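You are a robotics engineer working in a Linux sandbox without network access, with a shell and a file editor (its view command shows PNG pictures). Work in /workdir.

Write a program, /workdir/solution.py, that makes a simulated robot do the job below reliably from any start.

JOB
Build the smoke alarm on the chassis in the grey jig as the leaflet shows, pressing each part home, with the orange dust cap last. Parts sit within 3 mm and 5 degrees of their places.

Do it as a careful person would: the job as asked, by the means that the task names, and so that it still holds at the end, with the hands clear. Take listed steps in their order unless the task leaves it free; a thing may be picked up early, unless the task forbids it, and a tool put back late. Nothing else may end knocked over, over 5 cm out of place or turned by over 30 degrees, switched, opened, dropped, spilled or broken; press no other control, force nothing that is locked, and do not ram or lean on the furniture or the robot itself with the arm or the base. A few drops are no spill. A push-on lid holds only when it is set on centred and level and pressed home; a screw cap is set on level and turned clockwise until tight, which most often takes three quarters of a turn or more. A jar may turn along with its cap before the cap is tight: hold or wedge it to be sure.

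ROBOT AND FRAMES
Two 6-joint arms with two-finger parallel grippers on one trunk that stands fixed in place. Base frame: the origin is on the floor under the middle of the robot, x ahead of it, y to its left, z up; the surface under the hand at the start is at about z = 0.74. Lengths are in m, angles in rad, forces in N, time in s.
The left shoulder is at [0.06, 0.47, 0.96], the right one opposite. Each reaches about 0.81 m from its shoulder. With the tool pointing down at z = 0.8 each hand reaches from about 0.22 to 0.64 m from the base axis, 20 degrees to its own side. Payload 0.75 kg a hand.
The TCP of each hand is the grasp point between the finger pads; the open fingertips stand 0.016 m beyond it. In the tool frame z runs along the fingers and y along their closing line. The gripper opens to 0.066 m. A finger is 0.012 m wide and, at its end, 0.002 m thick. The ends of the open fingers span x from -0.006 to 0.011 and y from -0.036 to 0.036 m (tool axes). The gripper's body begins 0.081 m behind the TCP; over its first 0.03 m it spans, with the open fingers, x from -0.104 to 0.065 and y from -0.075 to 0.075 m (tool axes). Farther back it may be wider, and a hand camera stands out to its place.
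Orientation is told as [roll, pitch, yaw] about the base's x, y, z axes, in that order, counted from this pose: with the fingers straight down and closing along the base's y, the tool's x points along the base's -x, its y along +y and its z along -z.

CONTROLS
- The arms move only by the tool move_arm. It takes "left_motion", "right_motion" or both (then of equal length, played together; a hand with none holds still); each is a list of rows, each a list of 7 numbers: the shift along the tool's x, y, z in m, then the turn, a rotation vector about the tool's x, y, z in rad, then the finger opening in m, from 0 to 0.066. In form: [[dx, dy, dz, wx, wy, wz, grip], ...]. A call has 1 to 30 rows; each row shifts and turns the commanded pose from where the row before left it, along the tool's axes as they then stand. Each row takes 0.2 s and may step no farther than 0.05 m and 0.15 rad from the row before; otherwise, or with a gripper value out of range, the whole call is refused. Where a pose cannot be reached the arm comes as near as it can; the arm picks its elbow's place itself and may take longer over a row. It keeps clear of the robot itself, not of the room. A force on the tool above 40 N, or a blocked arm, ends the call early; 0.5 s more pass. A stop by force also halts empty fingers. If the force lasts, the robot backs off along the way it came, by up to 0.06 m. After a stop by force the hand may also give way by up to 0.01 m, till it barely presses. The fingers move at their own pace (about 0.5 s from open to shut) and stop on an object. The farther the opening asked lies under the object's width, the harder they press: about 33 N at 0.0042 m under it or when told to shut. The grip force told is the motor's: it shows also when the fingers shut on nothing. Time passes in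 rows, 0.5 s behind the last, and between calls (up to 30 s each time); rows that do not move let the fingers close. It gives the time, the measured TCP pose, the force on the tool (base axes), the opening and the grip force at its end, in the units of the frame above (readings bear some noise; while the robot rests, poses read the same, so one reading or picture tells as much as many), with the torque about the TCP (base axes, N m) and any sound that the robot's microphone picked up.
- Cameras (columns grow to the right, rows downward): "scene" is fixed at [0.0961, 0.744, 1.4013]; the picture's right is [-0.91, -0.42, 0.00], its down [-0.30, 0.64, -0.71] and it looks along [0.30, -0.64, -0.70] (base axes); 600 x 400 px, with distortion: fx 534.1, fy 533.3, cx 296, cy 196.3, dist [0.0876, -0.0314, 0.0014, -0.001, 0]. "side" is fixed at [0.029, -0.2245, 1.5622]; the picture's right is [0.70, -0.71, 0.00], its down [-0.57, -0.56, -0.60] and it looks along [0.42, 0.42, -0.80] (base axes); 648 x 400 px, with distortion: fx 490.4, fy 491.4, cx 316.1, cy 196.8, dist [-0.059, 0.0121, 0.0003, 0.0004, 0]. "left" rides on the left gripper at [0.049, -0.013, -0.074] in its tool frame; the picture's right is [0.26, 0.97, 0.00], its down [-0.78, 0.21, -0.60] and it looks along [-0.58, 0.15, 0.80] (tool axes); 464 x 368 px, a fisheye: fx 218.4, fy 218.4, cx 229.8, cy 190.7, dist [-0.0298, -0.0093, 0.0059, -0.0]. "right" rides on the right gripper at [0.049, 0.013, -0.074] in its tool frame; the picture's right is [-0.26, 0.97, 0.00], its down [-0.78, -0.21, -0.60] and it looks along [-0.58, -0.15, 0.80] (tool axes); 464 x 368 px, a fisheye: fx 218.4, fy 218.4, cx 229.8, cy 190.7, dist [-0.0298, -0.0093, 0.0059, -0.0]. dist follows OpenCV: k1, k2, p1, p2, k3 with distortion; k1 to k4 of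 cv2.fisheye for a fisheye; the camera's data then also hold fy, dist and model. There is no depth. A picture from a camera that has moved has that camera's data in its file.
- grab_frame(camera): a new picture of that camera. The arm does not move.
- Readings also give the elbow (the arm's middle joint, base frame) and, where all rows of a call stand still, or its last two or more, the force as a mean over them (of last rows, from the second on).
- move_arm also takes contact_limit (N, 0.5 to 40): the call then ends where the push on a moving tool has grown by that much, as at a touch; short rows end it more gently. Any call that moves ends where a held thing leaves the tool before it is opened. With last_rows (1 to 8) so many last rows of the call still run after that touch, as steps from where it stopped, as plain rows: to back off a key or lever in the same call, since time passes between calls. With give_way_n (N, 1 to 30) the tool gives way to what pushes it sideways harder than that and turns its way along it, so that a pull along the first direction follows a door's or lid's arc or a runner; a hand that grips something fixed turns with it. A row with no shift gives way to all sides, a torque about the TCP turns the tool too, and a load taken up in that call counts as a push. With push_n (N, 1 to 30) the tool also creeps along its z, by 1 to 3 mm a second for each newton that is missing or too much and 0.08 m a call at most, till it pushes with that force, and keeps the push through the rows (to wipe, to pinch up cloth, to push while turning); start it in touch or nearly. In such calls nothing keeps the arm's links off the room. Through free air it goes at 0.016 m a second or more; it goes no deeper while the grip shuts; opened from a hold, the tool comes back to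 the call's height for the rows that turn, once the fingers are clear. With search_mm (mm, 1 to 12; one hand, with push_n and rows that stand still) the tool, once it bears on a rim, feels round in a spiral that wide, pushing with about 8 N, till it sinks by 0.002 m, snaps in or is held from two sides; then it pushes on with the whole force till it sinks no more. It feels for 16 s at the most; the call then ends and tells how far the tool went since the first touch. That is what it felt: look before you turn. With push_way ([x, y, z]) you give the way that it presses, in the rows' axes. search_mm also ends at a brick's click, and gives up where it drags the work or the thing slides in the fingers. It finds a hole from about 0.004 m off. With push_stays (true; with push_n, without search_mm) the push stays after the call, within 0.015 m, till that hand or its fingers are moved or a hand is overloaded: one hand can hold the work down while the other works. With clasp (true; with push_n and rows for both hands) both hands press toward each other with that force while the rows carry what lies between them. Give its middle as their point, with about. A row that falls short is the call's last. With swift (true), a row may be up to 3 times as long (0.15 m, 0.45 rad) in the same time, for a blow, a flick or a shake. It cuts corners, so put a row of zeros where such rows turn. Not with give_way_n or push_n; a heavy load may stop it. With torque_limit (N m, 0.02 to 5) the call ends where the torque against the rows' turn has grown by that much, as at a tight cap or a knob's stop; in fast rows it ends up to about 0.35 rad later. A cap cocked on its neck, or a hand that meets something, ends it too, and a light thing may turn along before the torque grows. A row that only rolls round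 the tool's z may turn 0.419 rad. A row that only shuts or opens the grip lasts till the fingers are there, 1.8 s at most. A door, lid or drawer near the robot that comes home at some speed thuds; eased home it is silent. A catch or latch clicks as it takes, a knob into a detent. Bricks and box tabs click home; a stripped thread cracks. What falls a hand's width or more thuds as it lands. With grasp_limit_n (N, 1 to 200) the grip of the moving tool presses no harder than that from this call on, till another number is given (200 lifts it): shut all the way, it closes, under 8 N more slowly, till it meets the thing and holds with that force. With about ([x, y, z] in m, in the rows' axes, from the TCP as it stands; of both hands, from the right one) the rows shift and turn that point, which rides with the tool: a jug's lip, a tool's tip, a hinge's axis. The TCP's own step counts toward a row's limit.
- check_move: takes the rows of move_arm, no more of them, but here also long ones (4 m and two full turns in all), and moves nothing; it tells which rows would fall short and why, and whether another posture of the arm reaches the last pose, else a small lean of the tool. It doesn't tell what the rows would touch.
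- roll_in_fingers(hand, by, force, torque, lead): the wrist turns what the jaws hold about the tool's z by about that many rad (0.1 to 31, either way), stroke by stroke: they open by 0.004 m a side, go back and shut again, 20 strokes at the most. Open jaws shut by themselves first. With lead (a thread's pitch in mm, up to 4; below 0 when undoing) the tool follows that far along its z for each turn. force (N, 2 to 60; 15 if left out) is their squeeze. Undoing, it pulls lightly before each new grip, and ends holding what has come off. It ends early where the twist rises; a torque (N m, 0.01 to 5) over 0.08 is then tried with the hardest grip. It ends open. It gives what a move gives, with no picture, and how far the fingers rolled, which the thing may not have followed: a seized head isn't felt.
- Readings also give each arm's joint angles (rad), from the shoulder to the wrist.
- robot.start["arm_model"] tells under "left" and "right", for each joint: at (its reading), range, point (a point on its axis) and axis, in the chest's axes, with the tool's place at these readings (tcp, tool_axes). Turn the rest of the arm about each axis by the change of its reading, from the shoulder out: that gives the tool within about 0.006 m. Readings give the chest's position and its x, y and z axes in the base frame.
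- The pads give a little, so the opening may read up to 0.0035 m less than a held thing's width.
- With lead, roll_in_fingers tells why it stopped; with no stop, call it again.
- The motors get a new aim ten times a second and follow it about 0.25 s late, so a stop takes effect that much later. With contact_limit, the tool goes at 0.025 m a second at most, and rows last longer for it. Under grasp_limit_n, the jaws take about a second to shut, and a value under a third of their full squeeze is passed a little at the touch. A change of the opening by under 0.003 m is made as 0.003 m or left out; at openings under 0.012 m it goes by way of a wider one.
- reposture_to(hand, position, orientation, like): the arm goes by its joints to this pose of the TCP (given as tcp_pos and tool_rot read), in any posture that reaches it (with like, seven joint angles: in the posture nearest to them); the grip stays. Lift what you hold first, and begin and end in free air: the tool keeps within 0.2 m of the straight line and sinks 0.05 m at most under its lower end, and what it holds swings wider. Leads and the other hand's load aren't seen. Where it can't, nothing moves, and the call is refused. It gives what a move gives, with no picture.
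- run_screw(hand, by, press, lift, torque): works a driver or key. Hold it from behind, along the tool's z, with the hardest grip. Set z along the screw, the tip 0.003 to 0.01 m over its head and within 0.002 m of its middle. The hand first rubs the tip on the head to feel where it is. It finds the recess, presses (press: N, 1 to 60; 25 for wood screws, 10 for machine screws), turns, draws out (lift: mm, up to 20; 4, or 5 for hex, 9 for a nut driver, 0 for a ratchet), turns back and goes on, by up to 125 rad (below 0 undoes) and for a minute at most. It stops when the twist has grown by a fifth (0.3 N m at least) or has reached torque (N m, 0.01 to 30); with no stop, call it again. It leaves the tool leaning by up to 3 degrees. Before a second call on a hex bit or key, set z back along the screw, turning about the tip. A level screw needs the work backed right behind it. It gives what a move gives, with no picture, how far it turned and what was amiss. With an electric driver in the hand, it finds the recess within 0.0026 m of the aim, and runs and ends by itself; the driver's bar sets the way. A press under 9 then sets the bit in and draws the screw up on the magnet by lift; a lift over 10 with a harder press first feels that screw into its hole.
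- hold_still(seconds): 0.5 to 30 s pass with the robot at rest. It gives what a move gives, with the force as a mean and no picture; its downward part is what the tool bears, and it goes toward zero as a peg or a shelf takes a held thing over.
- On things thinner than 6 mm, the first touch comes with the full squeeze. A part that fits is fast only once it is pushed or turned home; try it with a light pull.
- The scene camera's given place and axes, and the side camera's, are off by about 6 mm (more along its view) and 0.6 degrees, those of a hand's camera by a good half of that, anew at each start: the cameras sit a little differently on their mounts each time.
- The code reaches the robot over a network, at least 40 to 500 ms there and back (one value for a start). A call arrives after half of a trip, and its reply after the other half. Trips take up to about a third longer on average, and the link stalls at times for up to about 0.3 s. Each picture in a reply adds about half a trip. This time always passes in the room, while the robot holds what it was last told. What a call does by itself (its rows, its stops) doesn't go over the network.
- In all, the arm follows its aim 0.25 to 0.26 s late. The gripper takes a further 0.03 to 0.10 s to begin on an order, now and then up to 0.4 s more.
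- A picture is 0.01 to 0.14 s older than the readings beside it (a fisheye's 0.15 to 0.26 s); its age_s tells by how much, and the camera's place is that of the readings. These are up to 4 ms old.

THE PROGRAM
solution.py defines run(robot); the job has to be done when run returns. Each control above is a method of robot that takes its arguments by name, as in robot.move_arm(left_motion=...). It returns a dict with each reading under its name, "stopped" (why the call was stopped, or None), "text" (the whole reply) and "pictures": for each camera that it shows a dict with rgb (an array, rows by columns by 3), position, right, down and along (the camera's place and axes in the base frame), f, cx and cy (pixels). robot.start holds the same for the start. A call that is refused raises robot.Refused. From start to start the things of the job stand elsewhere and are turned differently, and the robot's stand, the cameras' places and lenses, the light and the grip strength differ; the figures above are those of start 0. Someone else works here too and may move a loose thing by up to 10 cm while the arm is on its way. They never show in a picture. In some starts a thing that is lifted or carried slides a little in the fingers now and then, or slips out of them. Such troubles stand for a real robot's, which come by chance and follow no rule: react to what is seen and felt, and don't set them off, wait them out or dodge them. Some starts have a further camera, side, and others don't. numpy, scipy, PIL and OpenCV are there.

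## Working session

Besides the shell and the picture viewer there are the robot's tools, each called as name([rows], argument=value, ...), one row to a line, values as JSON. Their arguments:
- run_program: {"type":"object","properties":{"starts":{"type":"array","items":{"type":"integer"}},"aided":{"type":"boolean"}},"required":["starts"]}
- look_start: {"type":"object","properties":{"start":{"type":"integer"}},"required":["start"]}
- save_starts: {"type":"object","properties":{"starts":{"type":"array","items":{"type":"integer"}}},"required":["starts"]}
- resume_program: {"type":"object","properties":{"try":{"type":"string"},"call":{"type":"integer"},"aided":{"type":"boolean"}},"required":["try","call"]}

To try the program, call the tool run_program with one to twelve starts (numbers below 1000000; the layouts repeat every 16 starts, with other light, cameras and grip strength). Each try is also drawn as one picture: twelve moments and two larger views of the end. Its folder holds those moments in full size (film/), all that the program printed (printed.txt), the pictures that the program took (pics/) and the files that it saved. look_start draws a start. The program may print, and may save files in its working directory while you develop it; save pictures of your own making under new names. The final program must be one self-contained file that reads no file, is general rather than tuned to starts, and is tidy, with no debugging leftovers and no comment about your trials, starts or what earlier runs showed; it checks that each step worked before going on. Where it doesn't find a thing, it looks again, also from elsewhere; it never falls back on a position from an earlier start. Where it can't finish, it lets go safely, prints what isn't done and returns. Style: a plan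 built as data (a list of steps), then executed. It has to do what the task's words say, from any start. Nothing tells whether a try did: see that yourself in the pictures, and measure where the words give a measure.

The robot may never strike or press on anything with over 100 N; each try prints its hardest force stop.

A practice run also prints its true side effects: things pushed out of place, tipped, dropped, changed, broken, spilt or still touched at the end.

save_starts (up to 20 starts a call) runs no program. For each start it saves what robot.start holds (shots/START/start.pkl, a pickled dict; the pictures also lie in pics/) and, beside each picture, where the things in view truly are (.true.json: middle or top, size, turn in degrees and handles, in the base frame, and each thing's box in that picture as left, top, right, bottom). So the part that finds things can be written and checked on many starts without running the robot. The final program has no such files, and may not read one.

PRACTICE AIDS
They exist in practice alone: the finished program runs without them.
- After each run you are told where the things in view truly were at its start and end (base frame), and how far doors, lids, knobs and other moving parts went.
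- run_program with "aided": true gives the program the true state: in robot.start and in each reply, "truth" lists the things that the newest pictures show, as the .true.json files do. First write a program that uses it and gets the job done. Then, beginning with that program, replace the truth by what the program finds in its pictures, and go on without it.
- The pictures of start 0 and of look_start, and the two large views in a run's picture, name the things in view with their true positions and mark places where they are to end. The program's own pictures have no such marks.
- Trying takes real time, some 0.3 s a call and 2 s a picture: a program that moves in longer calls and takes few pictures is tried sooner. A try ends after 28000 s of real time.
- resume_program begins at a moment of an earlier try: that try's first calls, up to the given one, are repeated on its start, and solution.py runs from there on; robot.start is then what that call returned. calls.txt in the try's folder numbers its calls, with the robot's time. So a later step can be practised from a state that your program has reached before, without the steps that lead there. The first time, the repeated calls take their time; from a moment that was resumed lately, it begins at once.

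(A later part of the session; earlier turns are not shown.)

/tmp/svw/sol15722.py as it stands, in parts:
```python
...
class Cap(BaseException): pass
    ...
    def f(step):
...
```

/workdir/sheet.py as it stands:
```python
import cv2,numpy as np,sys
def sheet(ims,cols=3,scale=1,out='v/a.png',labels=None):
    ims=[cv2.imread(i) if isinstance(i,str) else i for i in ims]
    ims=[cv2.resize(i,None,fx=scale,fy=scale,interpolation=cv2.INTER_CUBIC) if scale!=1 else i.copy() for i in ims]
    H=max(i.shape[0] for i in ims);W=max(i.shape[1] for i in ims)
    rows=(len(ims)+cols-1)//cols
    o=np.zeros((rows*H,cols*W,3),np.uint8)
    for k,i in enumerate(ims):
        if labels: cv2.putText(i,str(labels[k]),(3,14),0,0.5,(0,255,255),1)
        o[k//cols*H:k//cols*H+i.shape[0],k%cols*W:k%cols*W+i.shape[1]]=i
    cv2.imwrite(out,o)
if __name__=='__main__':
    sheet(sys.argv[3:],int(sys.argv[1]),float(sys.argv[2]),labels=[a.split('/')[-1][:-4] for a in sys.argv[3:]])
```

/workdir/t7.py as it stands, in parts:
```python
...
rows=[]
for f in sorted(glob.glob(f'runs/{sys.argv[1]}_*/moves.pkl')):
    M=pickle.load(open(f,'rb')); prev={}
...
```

run_program(starts=[200,201,202,203,204,205,206,207,208,209,210,211])

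```text
start 200: the program ran to its end; ended at 1794 s after 1491 calls; force stops 0; side effects: none; picture: runs/036_start200/film.png
truly, at the start (base frame, m): insect screen middle [0.632, -0.163, 0.749], turned 74.0 degrees; test plunger middle [0.397, -0.093, 0.756], turned -58.0 degrees; red light pipe middle [0.422, -0.23, 0.761], turned 84.0 degrees; small circuit board middle [0.307, -0.042, 0.747], turned -97.0 degrees; blue light emitter middle [0.387, -0.035, 0.744], turned 148.0 degrees; yellow light sensor middle [0.299, -0.206, 0.744], turned 99.0 degrees; lithium cell middle [0.38, -0.313, 0.748], turned 89.0 degrees; brass horn middle [0.326, -0.136, 0.748], turned 85.0 degrees; smoke chamber middle [0.414, 0.022, 0.753], turned 180.0 degrees; alarm cover middle [0.577, 0.119, 0.764], turned 178.0 degrees; orange dust cap middle [0.395, 0.096, 0.75], turned -74.0 degrees; pink parts holder middle [0.455, -0.202, 0.747], turned -96.0 degrees; pink board rest middle [0.325, 0.07, 0.747], turned -90.0 degrees; alarm chassis middle [0.52, -0.06, 0.758], turned -90.0 degrees; red tape gun middle [0.474, 0.312, 0.769], turned 5.0 degrees; standby battery middle [0.575, -0.57, 0.771], turned -88.0 degrees
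truly, at the end (base frame, m): insect screen middle [0.521, -0.06, 0.774], turned 106.0 degrees; test plunger middle [0.487, -0.04, 0.773], turned -40.0 degrees; red light pipe middle [0.487, -0.079, 0.772], turned 101.0 degrees; small circuit board middle [0.52, -0.059, 0.767], turned -90.0 degrees; blue light emitter middle [0.527, -0.06, 0.77], turned 90.0 degrees; yellow light sensor middle [0.513, -0.06, 0.77], turned 90.0 degrees; brass horn middle [0.52, -0.09, 0.769], turned 136.0 degrees; smoke chamber middle [0.52, -0.06, 0.775], turned 178.0 degrees; alarm cover middle [0.52, -0.06, 0.782], turned -90.0 degrees; orange dust cap middle [0.52, -0.06, 0.798], turned -88.0 degrees; brown shipping carton right bottom flap middle [0.338, 0.54, 0.745], turned to -0.0 degrees (shut 90.0, open 0.0); red tape gun middle [0.474, 0.312, 0.769], turned 5.0 degrees; brown shipping carton back bottom flap middle [0.334, 0.575, 0.752], turned to 0.0 degrees (shut 90.0, open 0.0); brown shipping carton right wall middle [0.44, 0.54, 0.745], turned to 2.0 degrees (shut 90.0, open 0.0); brown shipping carton back wall middle [0.44, 0.575, 0.752], turned to 178.0 degrees (shut 90.0, open 0.0); pink parts holder middle [0.453, -0.202, 0.747], turned -96.0 degrees
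truly, parts that move: brown shipping carton right bottom flap turns from 90 (shut) to 0 (open) degrees: -0 at the start, -0 to -0 on the way, -0 at the end; brown shipping carton back bottom flap turns from 90 (shut) to 0 (open) degrees: 0 at the start, 0 to 0 on the way, 0 at the end; brown shipping carton right wall turns from 90 (shut) to 0 (open) degrees: 2 at the start, 2 to 2 on the way, 2 at the end; brown shipping carton back wall turns from 90 (shut) to 0 (open) degrees: 178 at the start, 178 to 178 on the way, 178 at the end; brown shipping carton back top flap turns from 90 (shut) to 0 (open) degrees: 0 at the start, 0 to 0 on the way, 0 at the end; brown shipping carton right top flap turns from 90 (shut) to 0 (open) degrees: -0 at the start, -0 to -0 on the way, -0 at the end

start 201: the program ran to its end; ended at 2361 s after 1378 calls; force stops 0; side effects: none; picture: runs/036_start201/film.png
truly, at the start (base frame, m): insect screen middle [0.358, -0.296, 0.752], turned 130.0 degrees; test plunger middle [0.426, 0.066, 0.756], turned -115.0 degrees; red light pipe middle [0.41, -0.246, 0.761], turned 90.0 degrees; small circuit board middle [0.346, -0.025, 0.747], turned 162.0 degrees; blue light emitter middle [0.372, -0.126, 0.744], turned 142.0 degrees; yellow light sensor middle [0.429, -0.307, 0.744], turned -55.0 degrees; lithium cell middle [0.685, -0.217, 0.748], turned 77.0 degrees; brass horn middle [0.329, -0.19, 0.753], turned 12.0 degrees; smoke chamber middle [0.288, -0.134, 0.753], turned 174.0 degrees; alarm cover middle [0.522, 0.134, 0.764], turned 64.0 degrees; orange dust cap middle [0.338, 0.19, 0.75], turned -178.0 degrees; pink board rest middle [0.325, 0.07, 0.747], turned -90.0 degrees; alarm chassis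 middle [0.52, -0.06, 0.758], turned -90.0 degrees; pink parts holder middle [0.44, -0.215, 0.747], turned -90.0 degrees; red tape gun middle [0.474, 0.312, 0.769], turned 5.0 degrees; alarm leaflet middle [0.769, 0.06, 0.873], turned -92.0 degrees
truly, at the end (base frame, m): insect screen middle [0.52, -0.06, 0.774], turned -101.0 degrees; test plunger middle [0.486, -0.041, 0.773], turned -123.0 degrees; red light pipe middle [0.486, -0.08, 0.772], turned 109.0 degrees; small circuit board middle [0.52, -0.059, 0.767], turned -90.0 degrees; blue light emitter middle [0.526, -0.06, 0.77], turned 90.0 degrees; yellow light sensor middle [0.513, -0.06, 0.77], turned -89.0 degrees; lithium cell middle [0.52, -0.03, 0.771], turned -91.0 degrees; brass horn middle [0.519, -0.091, 0.769], turned 12.0 degrees; smoke chamber middle [0.52, -0.06, 0.775], turned 137.0 degrees; alarm cover middle [0.52, -0.06, 0.782], turned -89.0 degrees; orange dust cap middle [0.52, -0.06, 0.798], turned -6.0 degrees; brown shipping carton right bottom flap middle [0.338, 0.54, 0.745], turned to -0.0 degrees (shut 90.0, open 0.0); red tape gun middle [0.474, 0.312, 0.769], turned 5.0 degrees; brown shipping carton back bottom flap middle [0.334, 0.575, 0.752], turned to 0.0 degrees (shut 90.0, open 0.0); brown shipping carton right wall middle [0.44, 0.54, 0.745], turned to 2.0 degrees (shut 90.0, open 0.0); brown shipping carton back wall middle [0.44, 0.575, 0.752], turned to 178.0 degrees (shut 90.0, open 0.0)
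truly, parts that move: brown shipping carton right bottom flap turns from 90 (shut) to 0 (open) degrees: -0 at the start, -0 to -0 on the way, -0 at the end; brown shipping carton back bottom flap turns from 90 (shut) to 0 (open) degrees: 0 at the start, 0 to 0 on the way, 0 at the end; brown shipping carton right wall turns from 90 (shut) to 0 (open) degrees: 2 at the start, 2 to 2 on the way, 2 at the end; brown shipping carton back wall turns from 90 (shut) to 0 (open) degrees: 178 at the start, 178 to 178 on the way, 178 at the end; brown shipping carton right top flap turns from 90 (shut) to 0 (open) degrees: -0 at the start, -0 to -0 on the way, -0 at the end; brown shipping carton back top flap turns from 90 (shut) to 0 (open) degrees: 0 at the start, 0 to 0 on the way, 0 at the end

start 202: the program ran to its end; ended at 1835 s after 1191 calls; force stops 0; side effects: none; picture: runs/036_start202/film.png
truly, at the start (base frame, m): insect screen middle [0.408, 0.067, 0.749], turned -135.0 degrees; test plunger middle [0.375, -0.159, 0.762], turned 106.0 degrees; red light pipe middle [0.41, -0.146, 0.761], turned 90.0 degrees; small circuit board middle [0.326, 0.193, 0.758], turned 18.0 degrees; blue light emitter middle [0.269, -0.176, 0.744], turned 14.0 degrees; yellow light sensor middle [0.286, -0.089, 0.744], turned 133.0 degrees; lithium cell middle [0.546, -0.058, 0.754], turned 121.0 degrees; brass horn middle [0.618, 0.075, 0.747], turned 62.0 degrees; smoke chamber middle [0.312, 0.053, 0.753], turned 18.0 degrees; alarm cover middle [0.59, 0.214, 0.764], turned -89.0 degrees; orange dust cap middle [0.436, 0.227, 0.75], turned -136.0 degrees; pink board rest middle [0.291, 0.184, 0.747], turned -102.0 degrees; pink parts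 holder middle [0.44, -0.115, 0.747], turned -90.0 degrees; alarm chassis middle [0.52, 0.04, 0.758], turned -90.0 degrees; red tape gun middle [0.474, 0.412, 0.769], turned 5.0 degrees
truly, at the end (base frame, m): insect screen middle [0.521, 0.04, 0.774], turned -165.0 degrees; test plunger middle [0.487, 0.059, 0.773], turned -58.0 degrees; red light pipe middle [0.487, 0.02, 0.772], turned 74.0 degrees; small circuit board middle [0.52, 0.04, 0.767], turned -90.0 degrees; blue light emitter middle [0.527, 0.04, 0.77], turned -90.0 degrees; yellow light sensor middle [0.513, 0.04, 0.77], turned 90.0 degrees; lithium cell middle [0.52, 0.07, 0.771], turned -90.0 degrees; brass horn middle [0.52, 0.009, 0.769], turned 24.0 degrees; smoke chamber middle [0.52, 0.04, 0.775], turned 39.0 degrees; alarm cover middle [0.52, 0.04, 0.782], turned -89.0 degrees; orange dust cap middle [0.52, 0.04, 0.798], turned -166.0 degrees; red tape gun middle [0.474, 0.412, 0.769], turned 5.0 degrees; main circuit board middle [0.465, -0.515, 0.769], turned -90.0 degrees; dark board rest middle [0.465, -0.515, 0.747], turned -90.0 degrees; pink board rest middle [0.291, 0.184, 0.747], turned -102.0 degrees; standby battery middle [0.575, -0.47, 0.771], turned -88.0 degrees
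truly, parts that move: brown shipping carton right bottom flap turns from 90 (shut) to 0 (open) degrees: -0 at the start, -0 to -0 on the way, -0 at the end; brown shipping carton right wall turns from 90 (shut) to 0 (open) degrees: 2 at the start, 2 to 2 on the way, 2 at the end

start 203: the program ran to its end; ended at 1476 s after 1149 calls; force stops 0; side effects: none; picture: runs/036_start203/film.png
truly, at the start (base frame, m): insect screen middle [0.496, -0.142, 0.753], turned 157.0 degrees; test plunger middle [0.32, 0.118, 0.756], turned 27.0 degrees; red light pipe middle [0.39, -0.099, 0.761], turned 89.0 degrees; small circuit board middle [0.361, 0.302, 0.747], turned 97.0 degrees; blue light emitter middle [0.337, 0.198, 0.744], turned 124.0 degrees; yellow light sensor middle [0.236, 0.113, 0.744], turned 38.0 degrees; lithium cell middle [0.373, 0.123, 0.748], turned -81.0 degrees; brass horn middle [0.564, 0.156, 0.747], turned -35.0 degrees; smoke chamber middle [0.581, 0.04, 0.753], turned 174.0 degrees; alarm cover middle [0.547, 0.242, 0.764], turned -86.0 degrees; orange dust cap middle [0.306, 0.056, 0.75], turned 18.0 degrees; pink parts holder middle [0.421, -0.068, 0.747], turned -91.0 degrees; pink board rest middle [0.275, 0.22, 0.747], turned -90.0 degrees; alarm chassis middle [0.47, 0.09, 0.758], turned -90.0 degrees; red tape gun middle [0.424, 0.462, 0.769], turned 5.0 degrees; standby battery middle [0.525, -0.42, 0.771], turned -88.0 degrees
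truly, at the end (base frame, m): insect screen middle [0.47, 0.09, 0.774], turned 80.0 degrees; test plunger middle [0.436, 0.109, 0.773], turned 46.0 degrees; red light pipe middle [0.436, 0.07, 0.772], turned 103.0 degrees; small circuit board middle [0.47, 0.09, 0.767], turned -90.0 degrees; blue light emitter middle [0.477, 0.09, 0.77], turned -90.0 degrees; yellow light sensor middle [0.463, 0.09, 0.77], turned 91.0 degrees; lithium cell middle [0.47, 0.12, 0.771], turned -91.0 degrees; brass horn middle [0.47, 0.059, 0.769], turned -79.0 degrees; smoke chamber middle [0.47, 0.09, 0.775], turned 145.0 degrees; alarm cover middle [0.47, 0.09, 0.782], turned -91.0 degrees; orange dust cap middle [0.47, 0.09, 0.798], turned 36.0 degrees; main circuit board middle [0.415, -0.465, 0.769], turned -90.0 degrees; red tape gun middle [0.424, 0.462, 0.769], turned 5.0 degrees; dark board rest middle [0.415, -0.465, 0.747], turned -90.0 degrees; standby battery middle [0.525, -0.42, 0.771], turned -88.0 degrees; pink board rest middle [0.275, 0.22, 0.747], turned -90.0 degrees
truly, parts that move: brown shipping carton right bottom flap turns from 90 (shut) to 0 (open) degrees: -0 at the start, -0 to -0 on the way, -0 at the end

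start 204: the program ran to its end; ended at 1786 s after 1446 calls; force stops 0; side effects: none; picture: runs/036_start204/film.png
truly, at the start (base frame, m): insect screen middle [0.562, -0.088, 0.753], turned 127.0 degrees; test plunger middle [0.416, 0.384, 0.756], turned 168.0 degrees; red light pipe middle [0.417, -0.049, 0.761], turned 90.0 degrees; small circuit board middle [0.313, 0.281, 0.761], turned -80.0 degrees; blue light emitter middle [0.294, -0.003, 0.744], turned -126.0 degrees; yellow light sensor middle [0.372, 0.093, 0.744], turned 174.0 degrees; lithium cell middle [0.297, 0.139, 0.748], turned 21.0 degrees; brass horn middle [0.517, 0.054, 0.75], turned -88.0 degrees; smoke chamber middle [0.489, 0.252, 0.753], turned -56.0 degrees; alarm cover middle [0.544, 0.36, 0.764], turned 10.0 degrees; orange dust cap middle [0.407, 0.23, 0.75], turned -111.0 degrees; pink parts holder middle [0.447, -0.018, 0.747], turned -90.0 degrees; pink board rest middle [0.313, 0.28, 0.747], turned -80.0 degrees; alarm chassis middle [0.52, 0.14, 0.758], turned -90.0 degrees; red tape gun middle [0.474, 0.512, 0.769], turned 5.0 degrees
truly, at the end (base frame, m): insect screen middle [0.521, 0.139, 0.774], turned -156.0 degrees; test plunger middle [0.486, 0.159, 0.773], turned 153.0 degrees; red light pipe middle [0.486, 0.12, 0.772], turned 112.0 degrees; small circuit board middle [0.52, 0.14, 0.767], turned -90.0 degrees; blue light emitter middle [0.527, 0.14, 0.77], turned 90.0 degrees; yellow light sensor middle [0.513, 0.14, 0.77], turned -90.0 degrees; lithium cell middle [0.52, 0.17, 0.771], turned -90.0 degrees; brass horn middle [0.52, 0.109, 0.769], turned -17.0 degrees; smoke chamber middle [0.52, 0.14, 0.775], turned -145.0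 degrees; alarm cover middle [0.52, 0.14, 0.782], turned -91.0 degrees; orange dust cap middle [0.52, 0.14, 0.798], turned -172.0 degrees; main circuit board middle [0.465, -0.415, 0.769], turned -90.0 degrees; pink board rest middle [0.313, 0.28, 0.747], turned -80.0 degrees; dark board rest middle [0.465, -0.415, 0.747], turned -90.0 degrees; red tape gun middle [0.474, 0.512, 0.769], turned 5.0 degrees; standby battery middle [0.575, -0.37, 0.771], turned -88.0 degrees
truly, parts that move: brown shipping carton right bottom flap turns from 90 (shut) to 0 (open) degrees: -0 at the start, -0 to -0 on the way, -0 at the end; brown shipping carton right top flap turns from 90 (shut) to 0 (open) degrees: -0 at the start, -0 to -0 on the way, -0 at the end

start 205: the program ran to its end; ended at 2195 s after 1779 calls; force stops 0; side effects: none; picture: runs/036_start205/film.png
truly, at the start (base frame, m): insect screen middle [0.411, 0.015, 0.755], turned 156.0 degrees; test plunger middle [0.437, 0.225, 0.756], turned 157.0 degrees; red light pipe middle [0.41, -0.046, 0.761], turned 90.0 degrees; small circuit board middle [0.342, 0.131, 0.747], turned 173.0 degrees; blue light emitter middle [0.419, 0.301, 0.744], turned -99.0 degrees; yellow light sensor middle [0.419, 0.124, 0.744], turned -101.0 degrees; lithium cell middle [0.281, -0.04, 0.748], turned 41.0 degrees; brass horn middle [0.434, -0.104, 0.747], turned 82.0 degrees; smoke chamber middle [0.603, -0.074, 0.753], turned 162.0 degrees; alarm cover middle [0.528, 0.314, 0.764], turned 147.0 degrees; orange dust cap middle [0.364, 0.375, 0.75], turned 103.0 degrees; pink board rest middle [0.325, 0.27, 0.747], turned -90.0 degrees; alarm chassis middle [0.52, 0.14, 0.758], turned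 -90.0 degrees; red tape gun middle [0.474, 0.512, 0.769], turned 5.0 degrees; pink parts holder middle [0.44, -0.015, 0.747], turned -90.0 degrees; alarm leaflet middle [0.767, 0.194, 0.873], turned -90.0 degrees
truly, at the end (base frame, m): insect screen middle [0.521, 0.139, 0.774], turned 153.0 degrees; test plunger middle [0.486, 0.159, 0.773], turned 166.0 degrees; red light pipe middle [0.487, 0.12, 0.772], turned 112.0 degrees; small circuit board middle [0.52, 0.14, 0.767], turned -90.0 degrees; blue light emitter middle [0.527, 0.14, 0.77], turned -90.0 degrees; yellow light sensor middle [0.514, 0.139, 0.77], turned -90.0 degrees; lithium cell middle [0.52, 0.17, 0.771], turned -90.0 degrees; brass horn middle [0.52, 0.109, 0.769], turned 114.0 degrees; smoke chamber middle [0.52, 0.14, 0.775], turned -163.0 degrees; alarm cover middle [0.52, 0.14, 0.782], turned -90.0 degrees; orange dust cap middle [0.52, 0.14, 0.798], turned 150.0 degrees; main circuit board middle [0.465, -0.415, 0.769], turned -90.0 degrees; pink board rest middle [0.325, 0.27, 0.747], turned -90.0 degrees; dark board rest middle [0.465, -0.415, 0.747], turned -90.0 degrees; red tape gun middle [0.474, 0.512, 0.769], turned 5.0 degrees; standby battery middle [0.575, -0.37, 0.771], turned -88.0 degrees
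truly, parts that move: brown shipping carton right bottom flap turns from 90 (shut) to 0 (open) degrees: -0 at the start, -0 to -0 on the way, -0 at the end

start 206: the program ran to its end; ended at 1555 s after 1186 calls; force stops 0; side effects: none; picture: runs/036_start206/film.png
truly, at the start (base frame, m): insect screen middle [0.391, 0.013, 0.749], turned 141.0 degrees; test plunger middle [0.414, -0.182, 0.762], turned -102.0 degrees; red light pipe middle [0.407, -0.155, 0.761], turned 95.0 degrees; small circuit board middle [0.281, 0.216, 0.76], turned 96.0 degrees; blue light emitter middle [0.383, 0.076, 0.744], turned -34.0 degrees; yellow light sensor middle [0.324, -0.015, 0.744], turned -64.0 degrees; lithium cell middle [0.38, -0.109, 0.754], turned -65.0 degrees; brass horn middle [0.532, -0.154, 0.753], turned -166.0 degrees; smoke chamber middle [0.604, -0.153, 0.753], turned -64.0 degrees; alarm cover middle [0.563, 0.219, 0.764], turned -10.0 degrees; orange dust cap middle [0.38, 0.208, 0.75], turned 42.0 degrees; pink board rest middle [0.289, 0.18, 0.747], turned -98.0 degrees; pink parts holder middle [0.434, -0.122, 0.747], turned -85.0 degrees; alarm chassis middle [0.52, 0.04, 0.758], turned -90.0 degrees
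truly, at the end (base frame, m): insect screen middle [0.521, 0.04, 0.774], turned 139.0 degrees; test plunger middle [0.487, 0.059, 0.773], turned 171.0 degrees; red light pipe middle [0.487, 0.02, 0.772], turned 52.0 degrees; small circuit board middle [0.52, 0.04, 0.767], turned -91.0 degrees; blue light emitter middle [0.527, 0.04, 0.77], turned -91.0 degrees; yellow light sensor middle [0.513, 0.04, 0.77], turned 90.0 degrees; lithium cell middle [0.521, 0.07, 0.771], turned 89.0 degrees; brass horn middle [0.52, 0.009, 0.769], turned -166.0 degrees; smoke chamber middle [0.52, 0.04, 0.775], turned -65.0 degrees; alarm cover middle [0.52, 0.04, 0.782], turned -91.0 degrees; orange dust cap middle [0.52, 0.04, 0.798], turned 68.0 degrees; red tape gun middle [0.474, 0.412, 0.769], turned 5.0 degrees; main circuit board middle [0.465, -0.515, 0.769], turned -90.0 degrees; dark board rest middle [0.465, -0.515, 0.747], turned -90.0 degrees; standby battery middle [0.575, -0.47, 0.771], turned -88.0 degrees; pink board rest middle [0.29, 0.179, 0.747], turned -98.0 degrees
truly, parts that move: brown shipping carton right bottom flap turns from 90 (shut) to 0 (open) degrees: -0 at the start, -0 to -0 on the way, -0 at the end; brown shipping carton right wall turns from 90 (shut) to 0 (open) degrees: 2 at the start, 2 to 2 on the way, 2 at the end; brown shipping carton back bottom flap turns from 90 (shut) to 0 (open) degrees: 0 at the start, 0 to 0 on the way, 0 at the end; brown shipping carton right top flap turns from 90 (shut) to 0 (open) degrees: -0 at the start, -0 to -0 on the way, -0 at the end

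start 207: the program ran to its end; ended at 2639 s after 1793 calls; force stops 0; side effects: ab chassis was pushed out of place; picture: runs/036_start207/film.png
truly, at the start (base frame, m): insect screen middle [0.326, 0.034, 0.749], turned -166.0 degrees; test plunger middle [0.357, 0.141, 0.756], turned 50.0 degrees; red light pipe middle [0.406, -0.105, 0.761], turned 89.0 degrees; small circuit board middle [0.374, 0.331, 0.747], turned 87.0 degrees; blue light emitter middle [0.53, -0.057, 0.75], turned -64.0 degrees; yellow light sensor middle [0.547, -0.086, 0.75], turned 93.0 degrees; lithium cell middle [0.566, 0.106, 0.748], turned -3.0 degrees; brass horn middle [0.258, 0.049, 0.747], turned 156.0 degrees; smoke chamber middle [0.558, 0.053, 0.753], turned -173.0 degrees; alarm cover middle [0.503, 0.245, 0.764], turned -52.0 degrees; orange dust cap middle [0.381, 0.216, 0.75], turned -95.0 degrees; pink parts holder middle [0.437, -0.075, 0.747], turned -91.0 degrees; alarm chassis middle [0.47, 0.09, 0.758], turned -90.0 degrees; pink board rest middle [0.275, 0.22, 0.747], turned -90.0 degrees; red tape gun middle [0.424, 0.462, 0.769], turned 5.0 degrees; alarm leaflet middle [0.707, 0.066, 0.873], turned -94.0 degrees
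truly, at the end (base frame, m): insect screen middle [0.354, 0.069, 0.767], turned -42.0 degrees; test plunger middle [0.45, 0.157, 0.746], turned 103.0 degrees; red light pipe middle [0.334, 0.101, 0.764], turned -9.0 degrees; small circuit board middle [0.355, 0.069, 0.759], turned -178.0 degrees; blue light emitter middle [0.355, 0.062, 0.762], turned -178.0 degrees; yellow light sensor middle [0.354, 0.076, 0.762], turned 2.0 degrees; lithium cell middle [0.385, 0.07, 0.763], turned -178.0 degrees; brass horn middle [0.324, 0.068, 0.761], turned 23.0 degrees; smoke chamber middle [0.354, 0.069, 0.767], turned 70.0 degrees; alarm cover middle [0.503, 0.245, 0.764], turned -52.0 degrees; orange dust cap middle [0.381, 0.216, 0.75], turned -95.0 degrees; main circuit board middle [0.415, -0.465, 0.769], turned -90.0 degrees; red tape gun middle [0.424, 0.462, 0.769], turned 5.0 degrees; dark board rest middle [0.415, -0.465, 0.747], turned -90.0 degrees; standby battery middle [0.525, -0.42, 0.771], turned -88.0 degrees; pink board rest middle [0.275, 0.22, 0.747], turned -90.0 degrees
truly, parts that move: brown shipping carton right bottom flap turns from 90 (shut) to 0 (open) degrees: -0 at the start, -0 to -0 on the way, -0 at the end
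Stopped, because something is in the way at the test plunger. Not fitted: test plunger, cover, dust cap

start 208: the program ran to its end; ended at 1906 s after 1410 calls; force stops 0; side effects: none; picture: runs/036_start208/film.png
truly, at the start (base frame, m): insect screen middle [0.487, -0.067, 0.755], turned -20.0 degrees; test plunger middle [0.561, 0.25, 0.756], turned -94.0 degrees; red light pipe middle [0.418, -0.073, 0.761], turned 90.0 degrees; small circuit board middle [0.339, 0.327, 0.761], turned -125.0 degrees; blue light emitter middle [0.64, 0.128, 0.744], turned -4.0 degrees; yellow light sensor middle [0.617, 0.016, 0.744], turned -122.0 degrees; lithium cell middle [0.413, 0.134, 0.748], turned 162.0 degrees; brass horn middle [0.352, 0.065, 0.747], turned 142.0 degrees; smoke chamber middle [0.319, 0.134, 0.753], turned -5.0 degrees; alarm cover middle [0.559, 0.332, 0.764], turned -91.0 degrees; orange dust cap middle [0.451, 0.286, 0.75], turned -119.0 degrees; pink parts holder middle [0.448, -0.042, 0.747], turned -90.0 degrees; alarm chassis middle [0.52, 0.14, 0.758], turned -90.0 degrees; pink board rest middle [0.316, 0.306, 0.747], turned -94.0 degrees; red tape gun middle [0.474, 0.512, 0.769], turned 5.0 degrees; main circuit board middle [0.465, -0.415, 0.769], turned -90.0 degrees
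truly, at the end (base frame, m): insect screen middle [0.521, 0.14, 0.774], turned -76.0 degrees; test plunger middle [0.487, 0.16, 0.773], turned -102.0 degrees; red light pipe middle [0.487, 0.12, 0.772], turned 106.0 degrees; small circuit board middle [0.52, 0.141, 0.767], turned -90.0 degrees; blue light emitter middle [0.527, 0.14, 0.77], turned -89.0 degrees; yellow light sensor middle [0.514, 0.14, 0.77], turned 90.0 degrees; lithium cell middle [0.52, 0.17, 0.771], turned -89.0 degrees; brass horn middle [0.521, 0.109, 0.769], turned 166.0 degrees; smoke chamber middle [0.52, 0.14, 0.775], turned -4.0 degrees; alarm cover middle [0.52, 0.14, 0.782], turned -90.0 degrees; orange dust cap middle [0.52, 0.14, 0.798], turned -134.0 degrees; pink board rest middle [0.315, 0.306, 0.747], turned -93.0 degrees; main circuit board middle [0.465, -0.415, 0.769], turned -90.0 degrees; dark board rest middle [0.465, -0.415, 0.747], turned -90.0 degrees; red tape gun middle [0.474, 0.512, 0.769], turned 5.0 degrees; standby battery middle [0.575, -0.37, 0.771], turned -88.0 degrees
truly, parts that move: brown shipping carton right bottom flap turns from 90 (shut) to 0 (open) degrees: -0 at the start, -0 to -0 on the way, -0 at the end

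start 209: the program ran to its end; ended at 1737 s after 1419 calls; force stops 0; side effects: none; picture: runs/036_start209/film.png
truly, at the start (base frame, m): insect screen middle [0.451, -0.083, 0.755], turned -74.0 degrees; test plunger middle [0.358, 0.116, 0.756], turned 150.0 degrees; red light pipe middle [0.363, -0.105, 0.761], turned 93.0 degrees; small circuit board middle [0.349, -0.043, 0.762], turned -154.0 degrees; blue light emitter middle [0.274, -0.004, 0.746], turned -14.0 degrees; yellow light sensor middle [0.414, -0.142, 0.744], turned -172.0 degrees; lithium cell middle [0.572, -0.053, 0.748], turned 172.0 degrees; brass horn middle [0.353, 0.148, 0.747], turned -163.0 degrees; smoke chamber middle [0.473, -0.013, 0.759], turned -103.0 degrees; alarm cover middle [0.501, 0.235, 0.764], turned -119.0 degrees; orange dust cap middle [0.349, 0.227, 0.75], turned 94.0 degrees; alarm chassis middle [0.47, 0.09, 0.758], turned -90.0 degrees; pink board rest middle [0.275, 0.22, 0.747], turned -90.0 degrees; pink parts holder middle [0.392, -0.072, 0.747], turned -87.0 degrees; alarm leaflet middle [0.707, 0.173, 0.873], turned -93.0 degrees; standby battery middle [0.525, -0.42, 0.771], turned -88.0 degrees
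truly, at the end (base frame, m): insect screen middle [0.471, 0.089, 0.774], turned 120.0 degrees; test plunger middle [0.436, 0.109, 0.773], turned 171.0 degrees; red light pipe middle [0.437, 0.07, 0.772], turned 105.0 degrees; small circuit board middle [0.47, 0.09, 0.767], turned -90.0 degrees; blue light emitter middle [0.477, 0.09, 0.77], turned 90.0 degrees; yellow light sensor middle [0.464, 0.09, 0.77], turned 90.0 degrees; lithium cell middle [0.471, 0.12, 0.771], turned -90.0 degrees; brass horn middle [0.47, 0.059, 0.769], turned -149.0 degrees; smoke chamber middle [0.47, 0.09, 0.775], turned -132.0 degrees; alarm cover middle [0.47, 0.09, 0.782], turned -90.0 degrees; orange dust cap middle [0.47, 0.09, 0.798], turned 101.0 degrees; main circuit board middle [0.415, -0.465, 0.769], turned -90.0 degrees; red tape gun middle [0.424, 0.462, 0.769], turned 5.0 degrees; dark board rest middle [0.415, -0.465, 0.747], turned -90.0 degrees; standby battery middle [0.525, -0.42, 0.771], turned -88.0 degrees; pink board rest middle [0.275, 0.22, 0.747], turned -90.0 degrees
truly, parts that move: brown shipping carton right bottom flap turns from 90 (shut) to 0 (open) degrees: -0 at the start, -0 to -0 on the way, -0 at the end

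start 210: the program ran to its end; ended at 1823 s after 1374 calls; force stops 0; side effects: none; picture: runs/036_start210/film.png
truly, at the start (base frame, m): insect screen middle [0.321, -0.105, 0.755], turned -165.0 degrees; test plunger middle [0.6, -0.211, 0.756], turned -39.0 degrees; red light pipe middle [0.351, -0.184, 0.761], turned 87.0 degrees; small circuit board middle [0.348, 0.013, 0.747], turned 161.0 degrees; blue light emitter middle [0.403, -0.221, 0.749], turned -12.0 degrees; yellow light sensor middle [0.601, 0.069, 0.744], turned -77.0 degrees; lithium cell middle [0.585, -0.072, 0.748], turned -30.0 degrees; brass horn middle [0.595, -0.145, 0.747], turned -63.0 degrees; smoke chamber middle [0.272, -0.161, 0.759], turned 160.0 degrees; alarm cover middle [0.454, 0.165, 0.764], turned -171.0 degrees; orange dust cap middle [0.345, 0.149, 0.75], turned 109.0 degrees; pink board rest middle [0.275, 0.12, 0.747], turned -90.0 degrees; alarm chassis middle [0.47, -0.01, 0.758], turned -90.0 degrees; pink parts holder middle [0.382, -0.154, 0.747], turned -93.0 degrees; standby battery middle [0.525, -0.52, 0.771], turned -88.0 degrees; main circuit board middle [0.415, -0.565, 0.769], turned -90.0 degrees
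truly, at the end (base frame, m): insect screen middle [0.471, -0.01, 0.774], turned 172.0 degrees; test plunger middle [0.437, 0.009, 0.773], turned -21.0 degrees; red light pipe middle [0.436, -0.03, 0.772], turned 96.0 degrees; small circuit board middle [0.47, -0.01, 0.767], turned -91.0 degrees; blue light emitter middle [0.477, -0.011, 0.77], turned 89.0 degrees; yellow light sensor middle [0.464, -0.01, 0.77], turned -90.0 degrees; lithium cell middle [0.471, 0.02, 0.771], turned -90.0 degrees; brass horn middle [0.47, -0.041, 0.769], turned -11.0 degrees; smoke chamber middle [0.47, -0.01, 0.775], turned 127.0 degrees; alarm cover middle [0.47, -0.01, 0.782], turned -92.0 degrees; orange dust cap middle [0.47, -0.01, 0.798], turned 75.0 degrees; red tape gun middle [0.424, 0.362, 0.769], turned 5.0 degrees; main circuit board middle [0.415, -0.565, 0.769], turned -90.0 degrees; dark board rest middle [0.415, -0.565, 0.747], turned -90.0 degrees; standby battery middle [0.525, -0.52, 0.771], turned -88.0 degrees; brown shipping carton right bottom flap middle [0.288, 0.59, 0.745], turned to -0.0 degrees (shut 90.0, open 0.0)
truly, parts that move: brown shipping carton right bottom flap turns from 90 (shut) to 0 (open) degrees: -0 at the start, -0 to -0 on the way, -0 at the end; brown shipping carton right wall turns from 90 (shut) to 0 (open) degrees: 2 at the start, 2 to 2 on the way, 2 at the end; brown shipping carton back bottom flap turns from 90 (shut) to 0 (open) degrees: 0 at the start, 0 to 0 on the way, 0 at the end; brown shipping carton right top flap turns from 90 (shut) to 0 (open) degrees: -0 at the start, -0 to -0 on the way, -0 at the end

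start 211: the program ran to its end; ended at 1758 s after 1430 calls; force stops 0; side effects: none; picture: runs/036_start211/film.png
truly, at the start (base frame, m): insect screen middle [0.377, -0.003, 0.755], turned 109.0 degrees; test plunger middle [0.616, -0.084, 0.756], turned 58.0 degrees; red light pipe middle [0.41, -0.046, 0.761], turned 90.0 degrees; small circuit board middle [0.596, 0.382, 0.747], turned -22.0 degrees; blue light emitter middle [0.3, -0.07, 0.744], turned -42.0 degrees; yellow light sensor middle [0.5, 0.001, 0.75], turned 12.0 degrees; lithium cell middle [0.374, -0.092, 0.751], turned 136.0 degrees; brass horn middle [0.634, 0.151, 0.747], turned -180.0 degrees; smoke chamber middle [0.445, -0.041, 0.759], turned 83.0 degrees; alarm cover middle [0.463, 0.299, 0.764], turned 81.0 degrees; orange dust cap middle [0.326, 0.162, 0.75], turned -92.0 degrees; pink board rest middle [0.325, 0.27, 0.747], turned -90.0 degrees; pink parts holder middle [0.44, -0.015, 0.747], turned -90.0 degrees; alarm chassis middle [0.52, 0.14, 0.758], turned -90.0 degrees; main circuit board middle [0.465, -0.415, 0.769], turned -90.0 degrees; dark board rest middle [0.465, -0.415, 0.747], turned -90.0 degrees
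truly, at the end (base frame, m): insect screen middle [0.52, 0.14, 0.774], turned 108.0 degrees; test plunger middle [0.486, 0.159, 0.773], turned 111.0 degrees; red light pipe middle [0.486, 0.12, 0.772], turned 113.0 degrees; small circuit board middle [0.52, 0.14, 0.767], turned -90.0 degrees; blue light emitter middle [0.527, 0.14, 0.77], turned -90.0 degrees; yellow light sensor middle [0.513, 0.14, 0.77], turned 90.0 degrees; lithium cell middle [0.52, 0.17, 0.771], turned 90.0 degrees; brass horn middle [0.52, 0.109, 0.769], turned 136.0 degrees; smoke chamber middle [0.52, 0.14, 0.775], turned 38.0 degrees; alarm cover middle [0.52, 0.14, 0.782], turned -89.0 degrees; orange dust cap middle [0.52, 0.14, 0.798], turned -84.0 degrees; main circuit board middle [0.465, -0.415, 0.769], turned -90.0 degrees; pink board rest middle [0.325, 0.27, 0.747], turned -90.0 degrees; dark board rest middle [0.465, -0.415, 0.747], turned -90.0 degrees; red tape gun middle [0.473, 0.512, 0.769], turned 5.0 degrees; standby battery middle [0.575, -0.37, 0.771], turned -88.0 degrees
truly, parts that move: brown shipping carton right bottom flap turns from 90 (shut) to 0 (open) degrees: -0 at the start, -0 to -0 on the way, -0 at the end
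```

View /workdir/runs/036_start207/film.png

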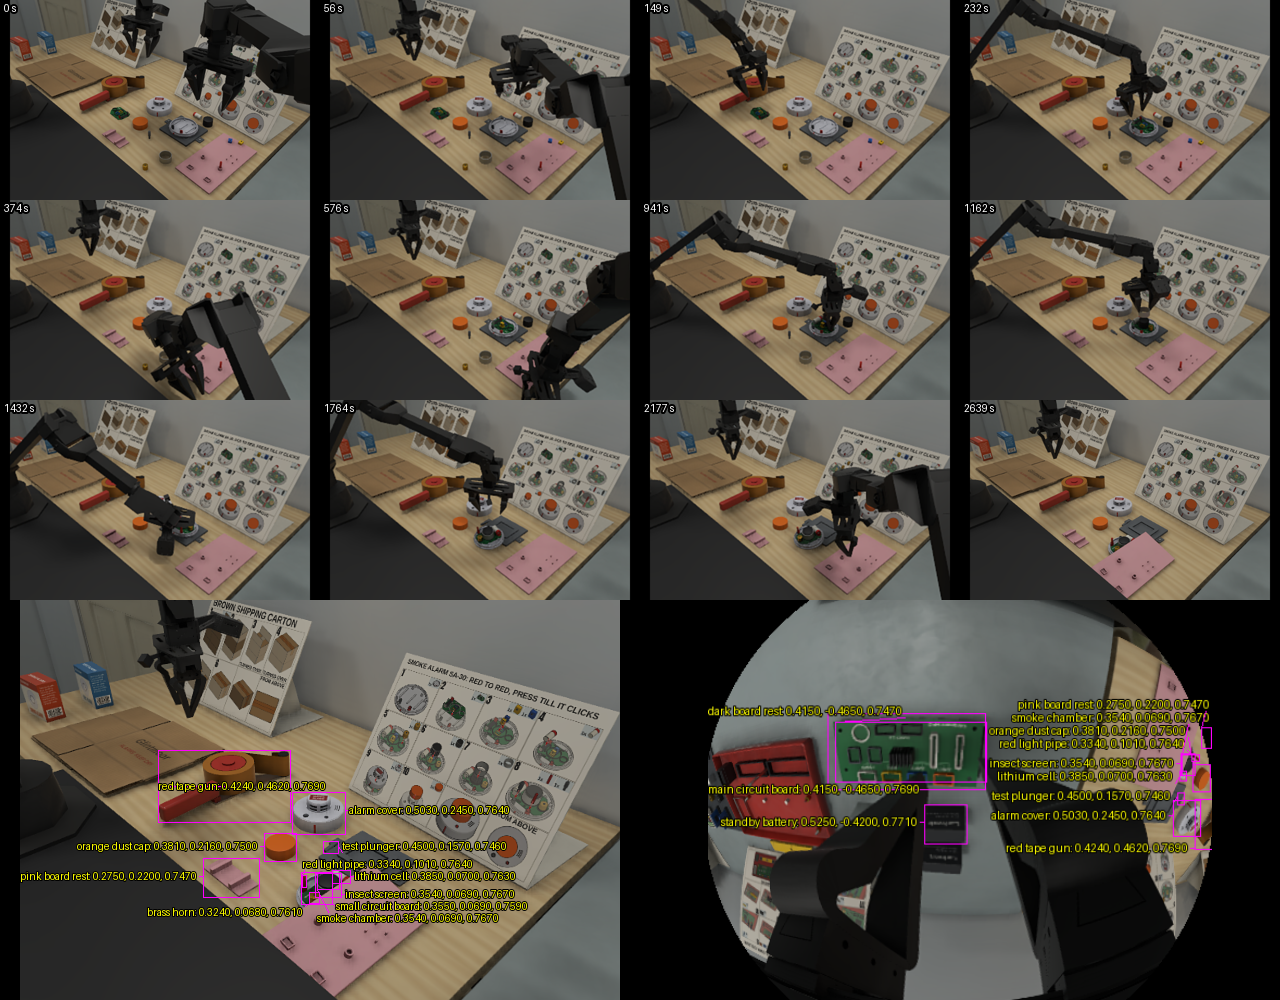

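```bash
cd /workdir; ls runs/036_start207 runs/036_start207/film | head -40; ls runs/036_start207/pics | wc -l; head -5 runs/036_start207/calls.txt | cut -c1-250; cat runs/036_*/printed.txt
```

```text
runs/036_start207:
calls.txt
film
film.png
pics
printed.txt
solution.py

runs/036_start207/film:
00_0s.png
01_56s.png
02_149s.png
03_232s.png
04_374s.png
05_576s.png
06_941s.png
07_1162s.png
08_1432s.png
09_1764s.png
10_2177s.png
11_2639s.png
966
1 3.0 s move_arm
2 3.1 s grab_frame
3 5.2 s move_arm
4 5.3 s grab_frame
5 8.0 s move_arm
Stopped, because something is in the way at the test plunger. Not fitted: test plunger, cover, dust cap
```

```bash
cd /workdir && ls runs/036_start207/pics | grep png | sed -n '5,8p'; cat > pt.py <<'E'
"pt.py run from to step : the program's pictures between two robot times"
import sys,glob,cv2,json
from sheet import sheet
run=sys.argv[1]; a,b,st=float(sys.argv[2]),float(sys.argv[3]),int(sys.argv[4])
T=[float(l.split()[1]) for l in open(f'runs/{run}/calls.txt') if 'grab_frame' in l]
F=[f for f in sorted(glob.glob(f'runs/{run}/pics/*.png'),key=lambda f:int(f.split('/')[-1].split('_')[0])) if not f.split('/')[-1].startswith('000') and ('left' in f or 'right' in f)]
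print(len(T),len(F))
I=[i for i,t in enumerate(T) if a<=t<=b][::st][:int(sys.argv[5]) if len(sys.argv)>5 else 20]
print([(i+1,int(T[i])) for i in I])
sheet([cv2.convertScaleAbs(cv2.imread(F[i]),alpha=1.3) for i in I],5,0.7,labels=['%d %ds'%(i+1,T[i]) for i in I])
E
python pt.py 036_start207 1380 1770 3 25
```

```text
002_left.png
005_left.png
007_left.png
009_left.png
479 479
[(270, 1380), (273, 1392), (276, 1414), (279, 1426), (282, 1433), (285, 1441), (288, 1449), (291, 1457), (294, 1467), (297, 1485), (300, 1495), (303, 1501), (306, 1510), (309, 1518), (312, 1526), (315, 1536), (318, 1553), (321, 1562), (324, 1568), (327, 1576), (330, 1584), (333, 1592), (336, 1600), (339, 1627), (342, 1638)]
```

View /workdir/v/a.png

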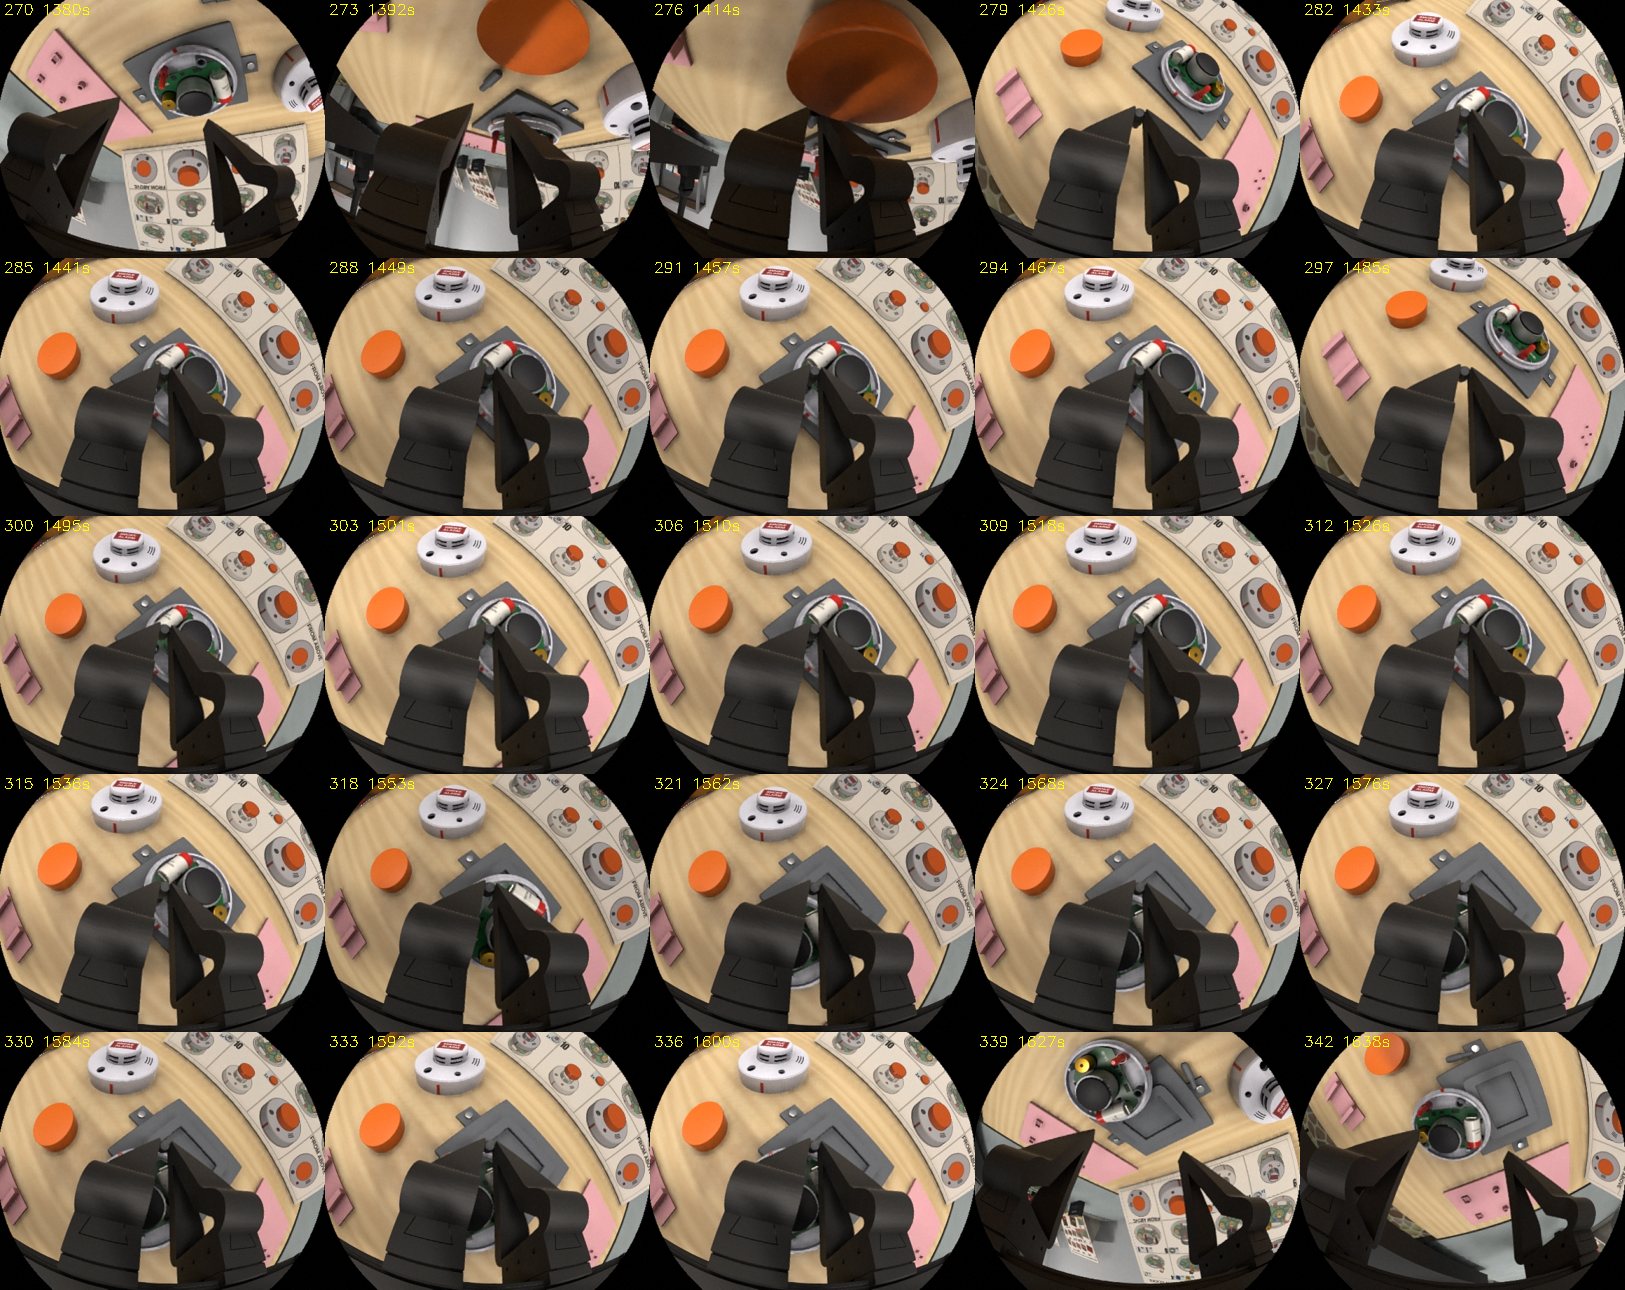

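```bash
cd /workdir && cat > chk.py <<'E'
"chk.py RUN : for each try the latest picture that shows the open alarm well"
import sys,glob,cv2,numpy as np
from sheet import sheet
ims,labs=[],[]
for d in sorted(glob.glob(f'runs/{sys.argv[1]}_*')):
    F=[f for f in sorted(glob.glob(d+'/pics/*.png'),key=lambda f:int(f.split('/')[-1].split('_')[0])) if not f.split('/')[-1].startswith('000') and ('left' in f or 'right' in f)]
    best=(0,)
    for f in F[-150:]:
        im=cv2.imread(f); h=cv2.cvtColor(im,cv2.COLOR_BGR2HSV)
        g=((h[...,0]>55)&(h[...,0]<85)&(h[...,1]>90)&(h[...,2]>35)).astype(np.uint8)
        g[:, :110]=0; g[:,350:]=0; g[260:]=0
        if g.sum()<150: continue
        c=np.argwhere(g).mean(0).astype(int)
        y0,x0=np.clip(c[0]-90,0,368-180),np.clip(c[1]-100,0,464-200)
        crop=im[y0:y0+180,x0:x0+200]; hc=h[y0:y0+180,x0:x0+200]
        red=(((hc[...,0]<6)|(hc[...,0]>174))&(hc[...,1]>150)).sum(); dark=(hc[...,2]<45).sum()
        s=min(g.sum(),900)*min(red,700)*(1+F.index(f)/len(F))**6/(1+dark/4000)
        if s>best[0]: best=(s,crop,f)
    ims.append(cv2.resize(cv2.convertScaleAbs(best[1],alpha=1.35),None,fx=2,fy=2,interpolation=cv2.INTER_CUBIC)); labs.append(d[-3:]+' '+best[2].split('/')[-1][:4])
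sheet(ims,4,1,labels=labs)
E
python chk.py 036
```

```text
(no output)
```

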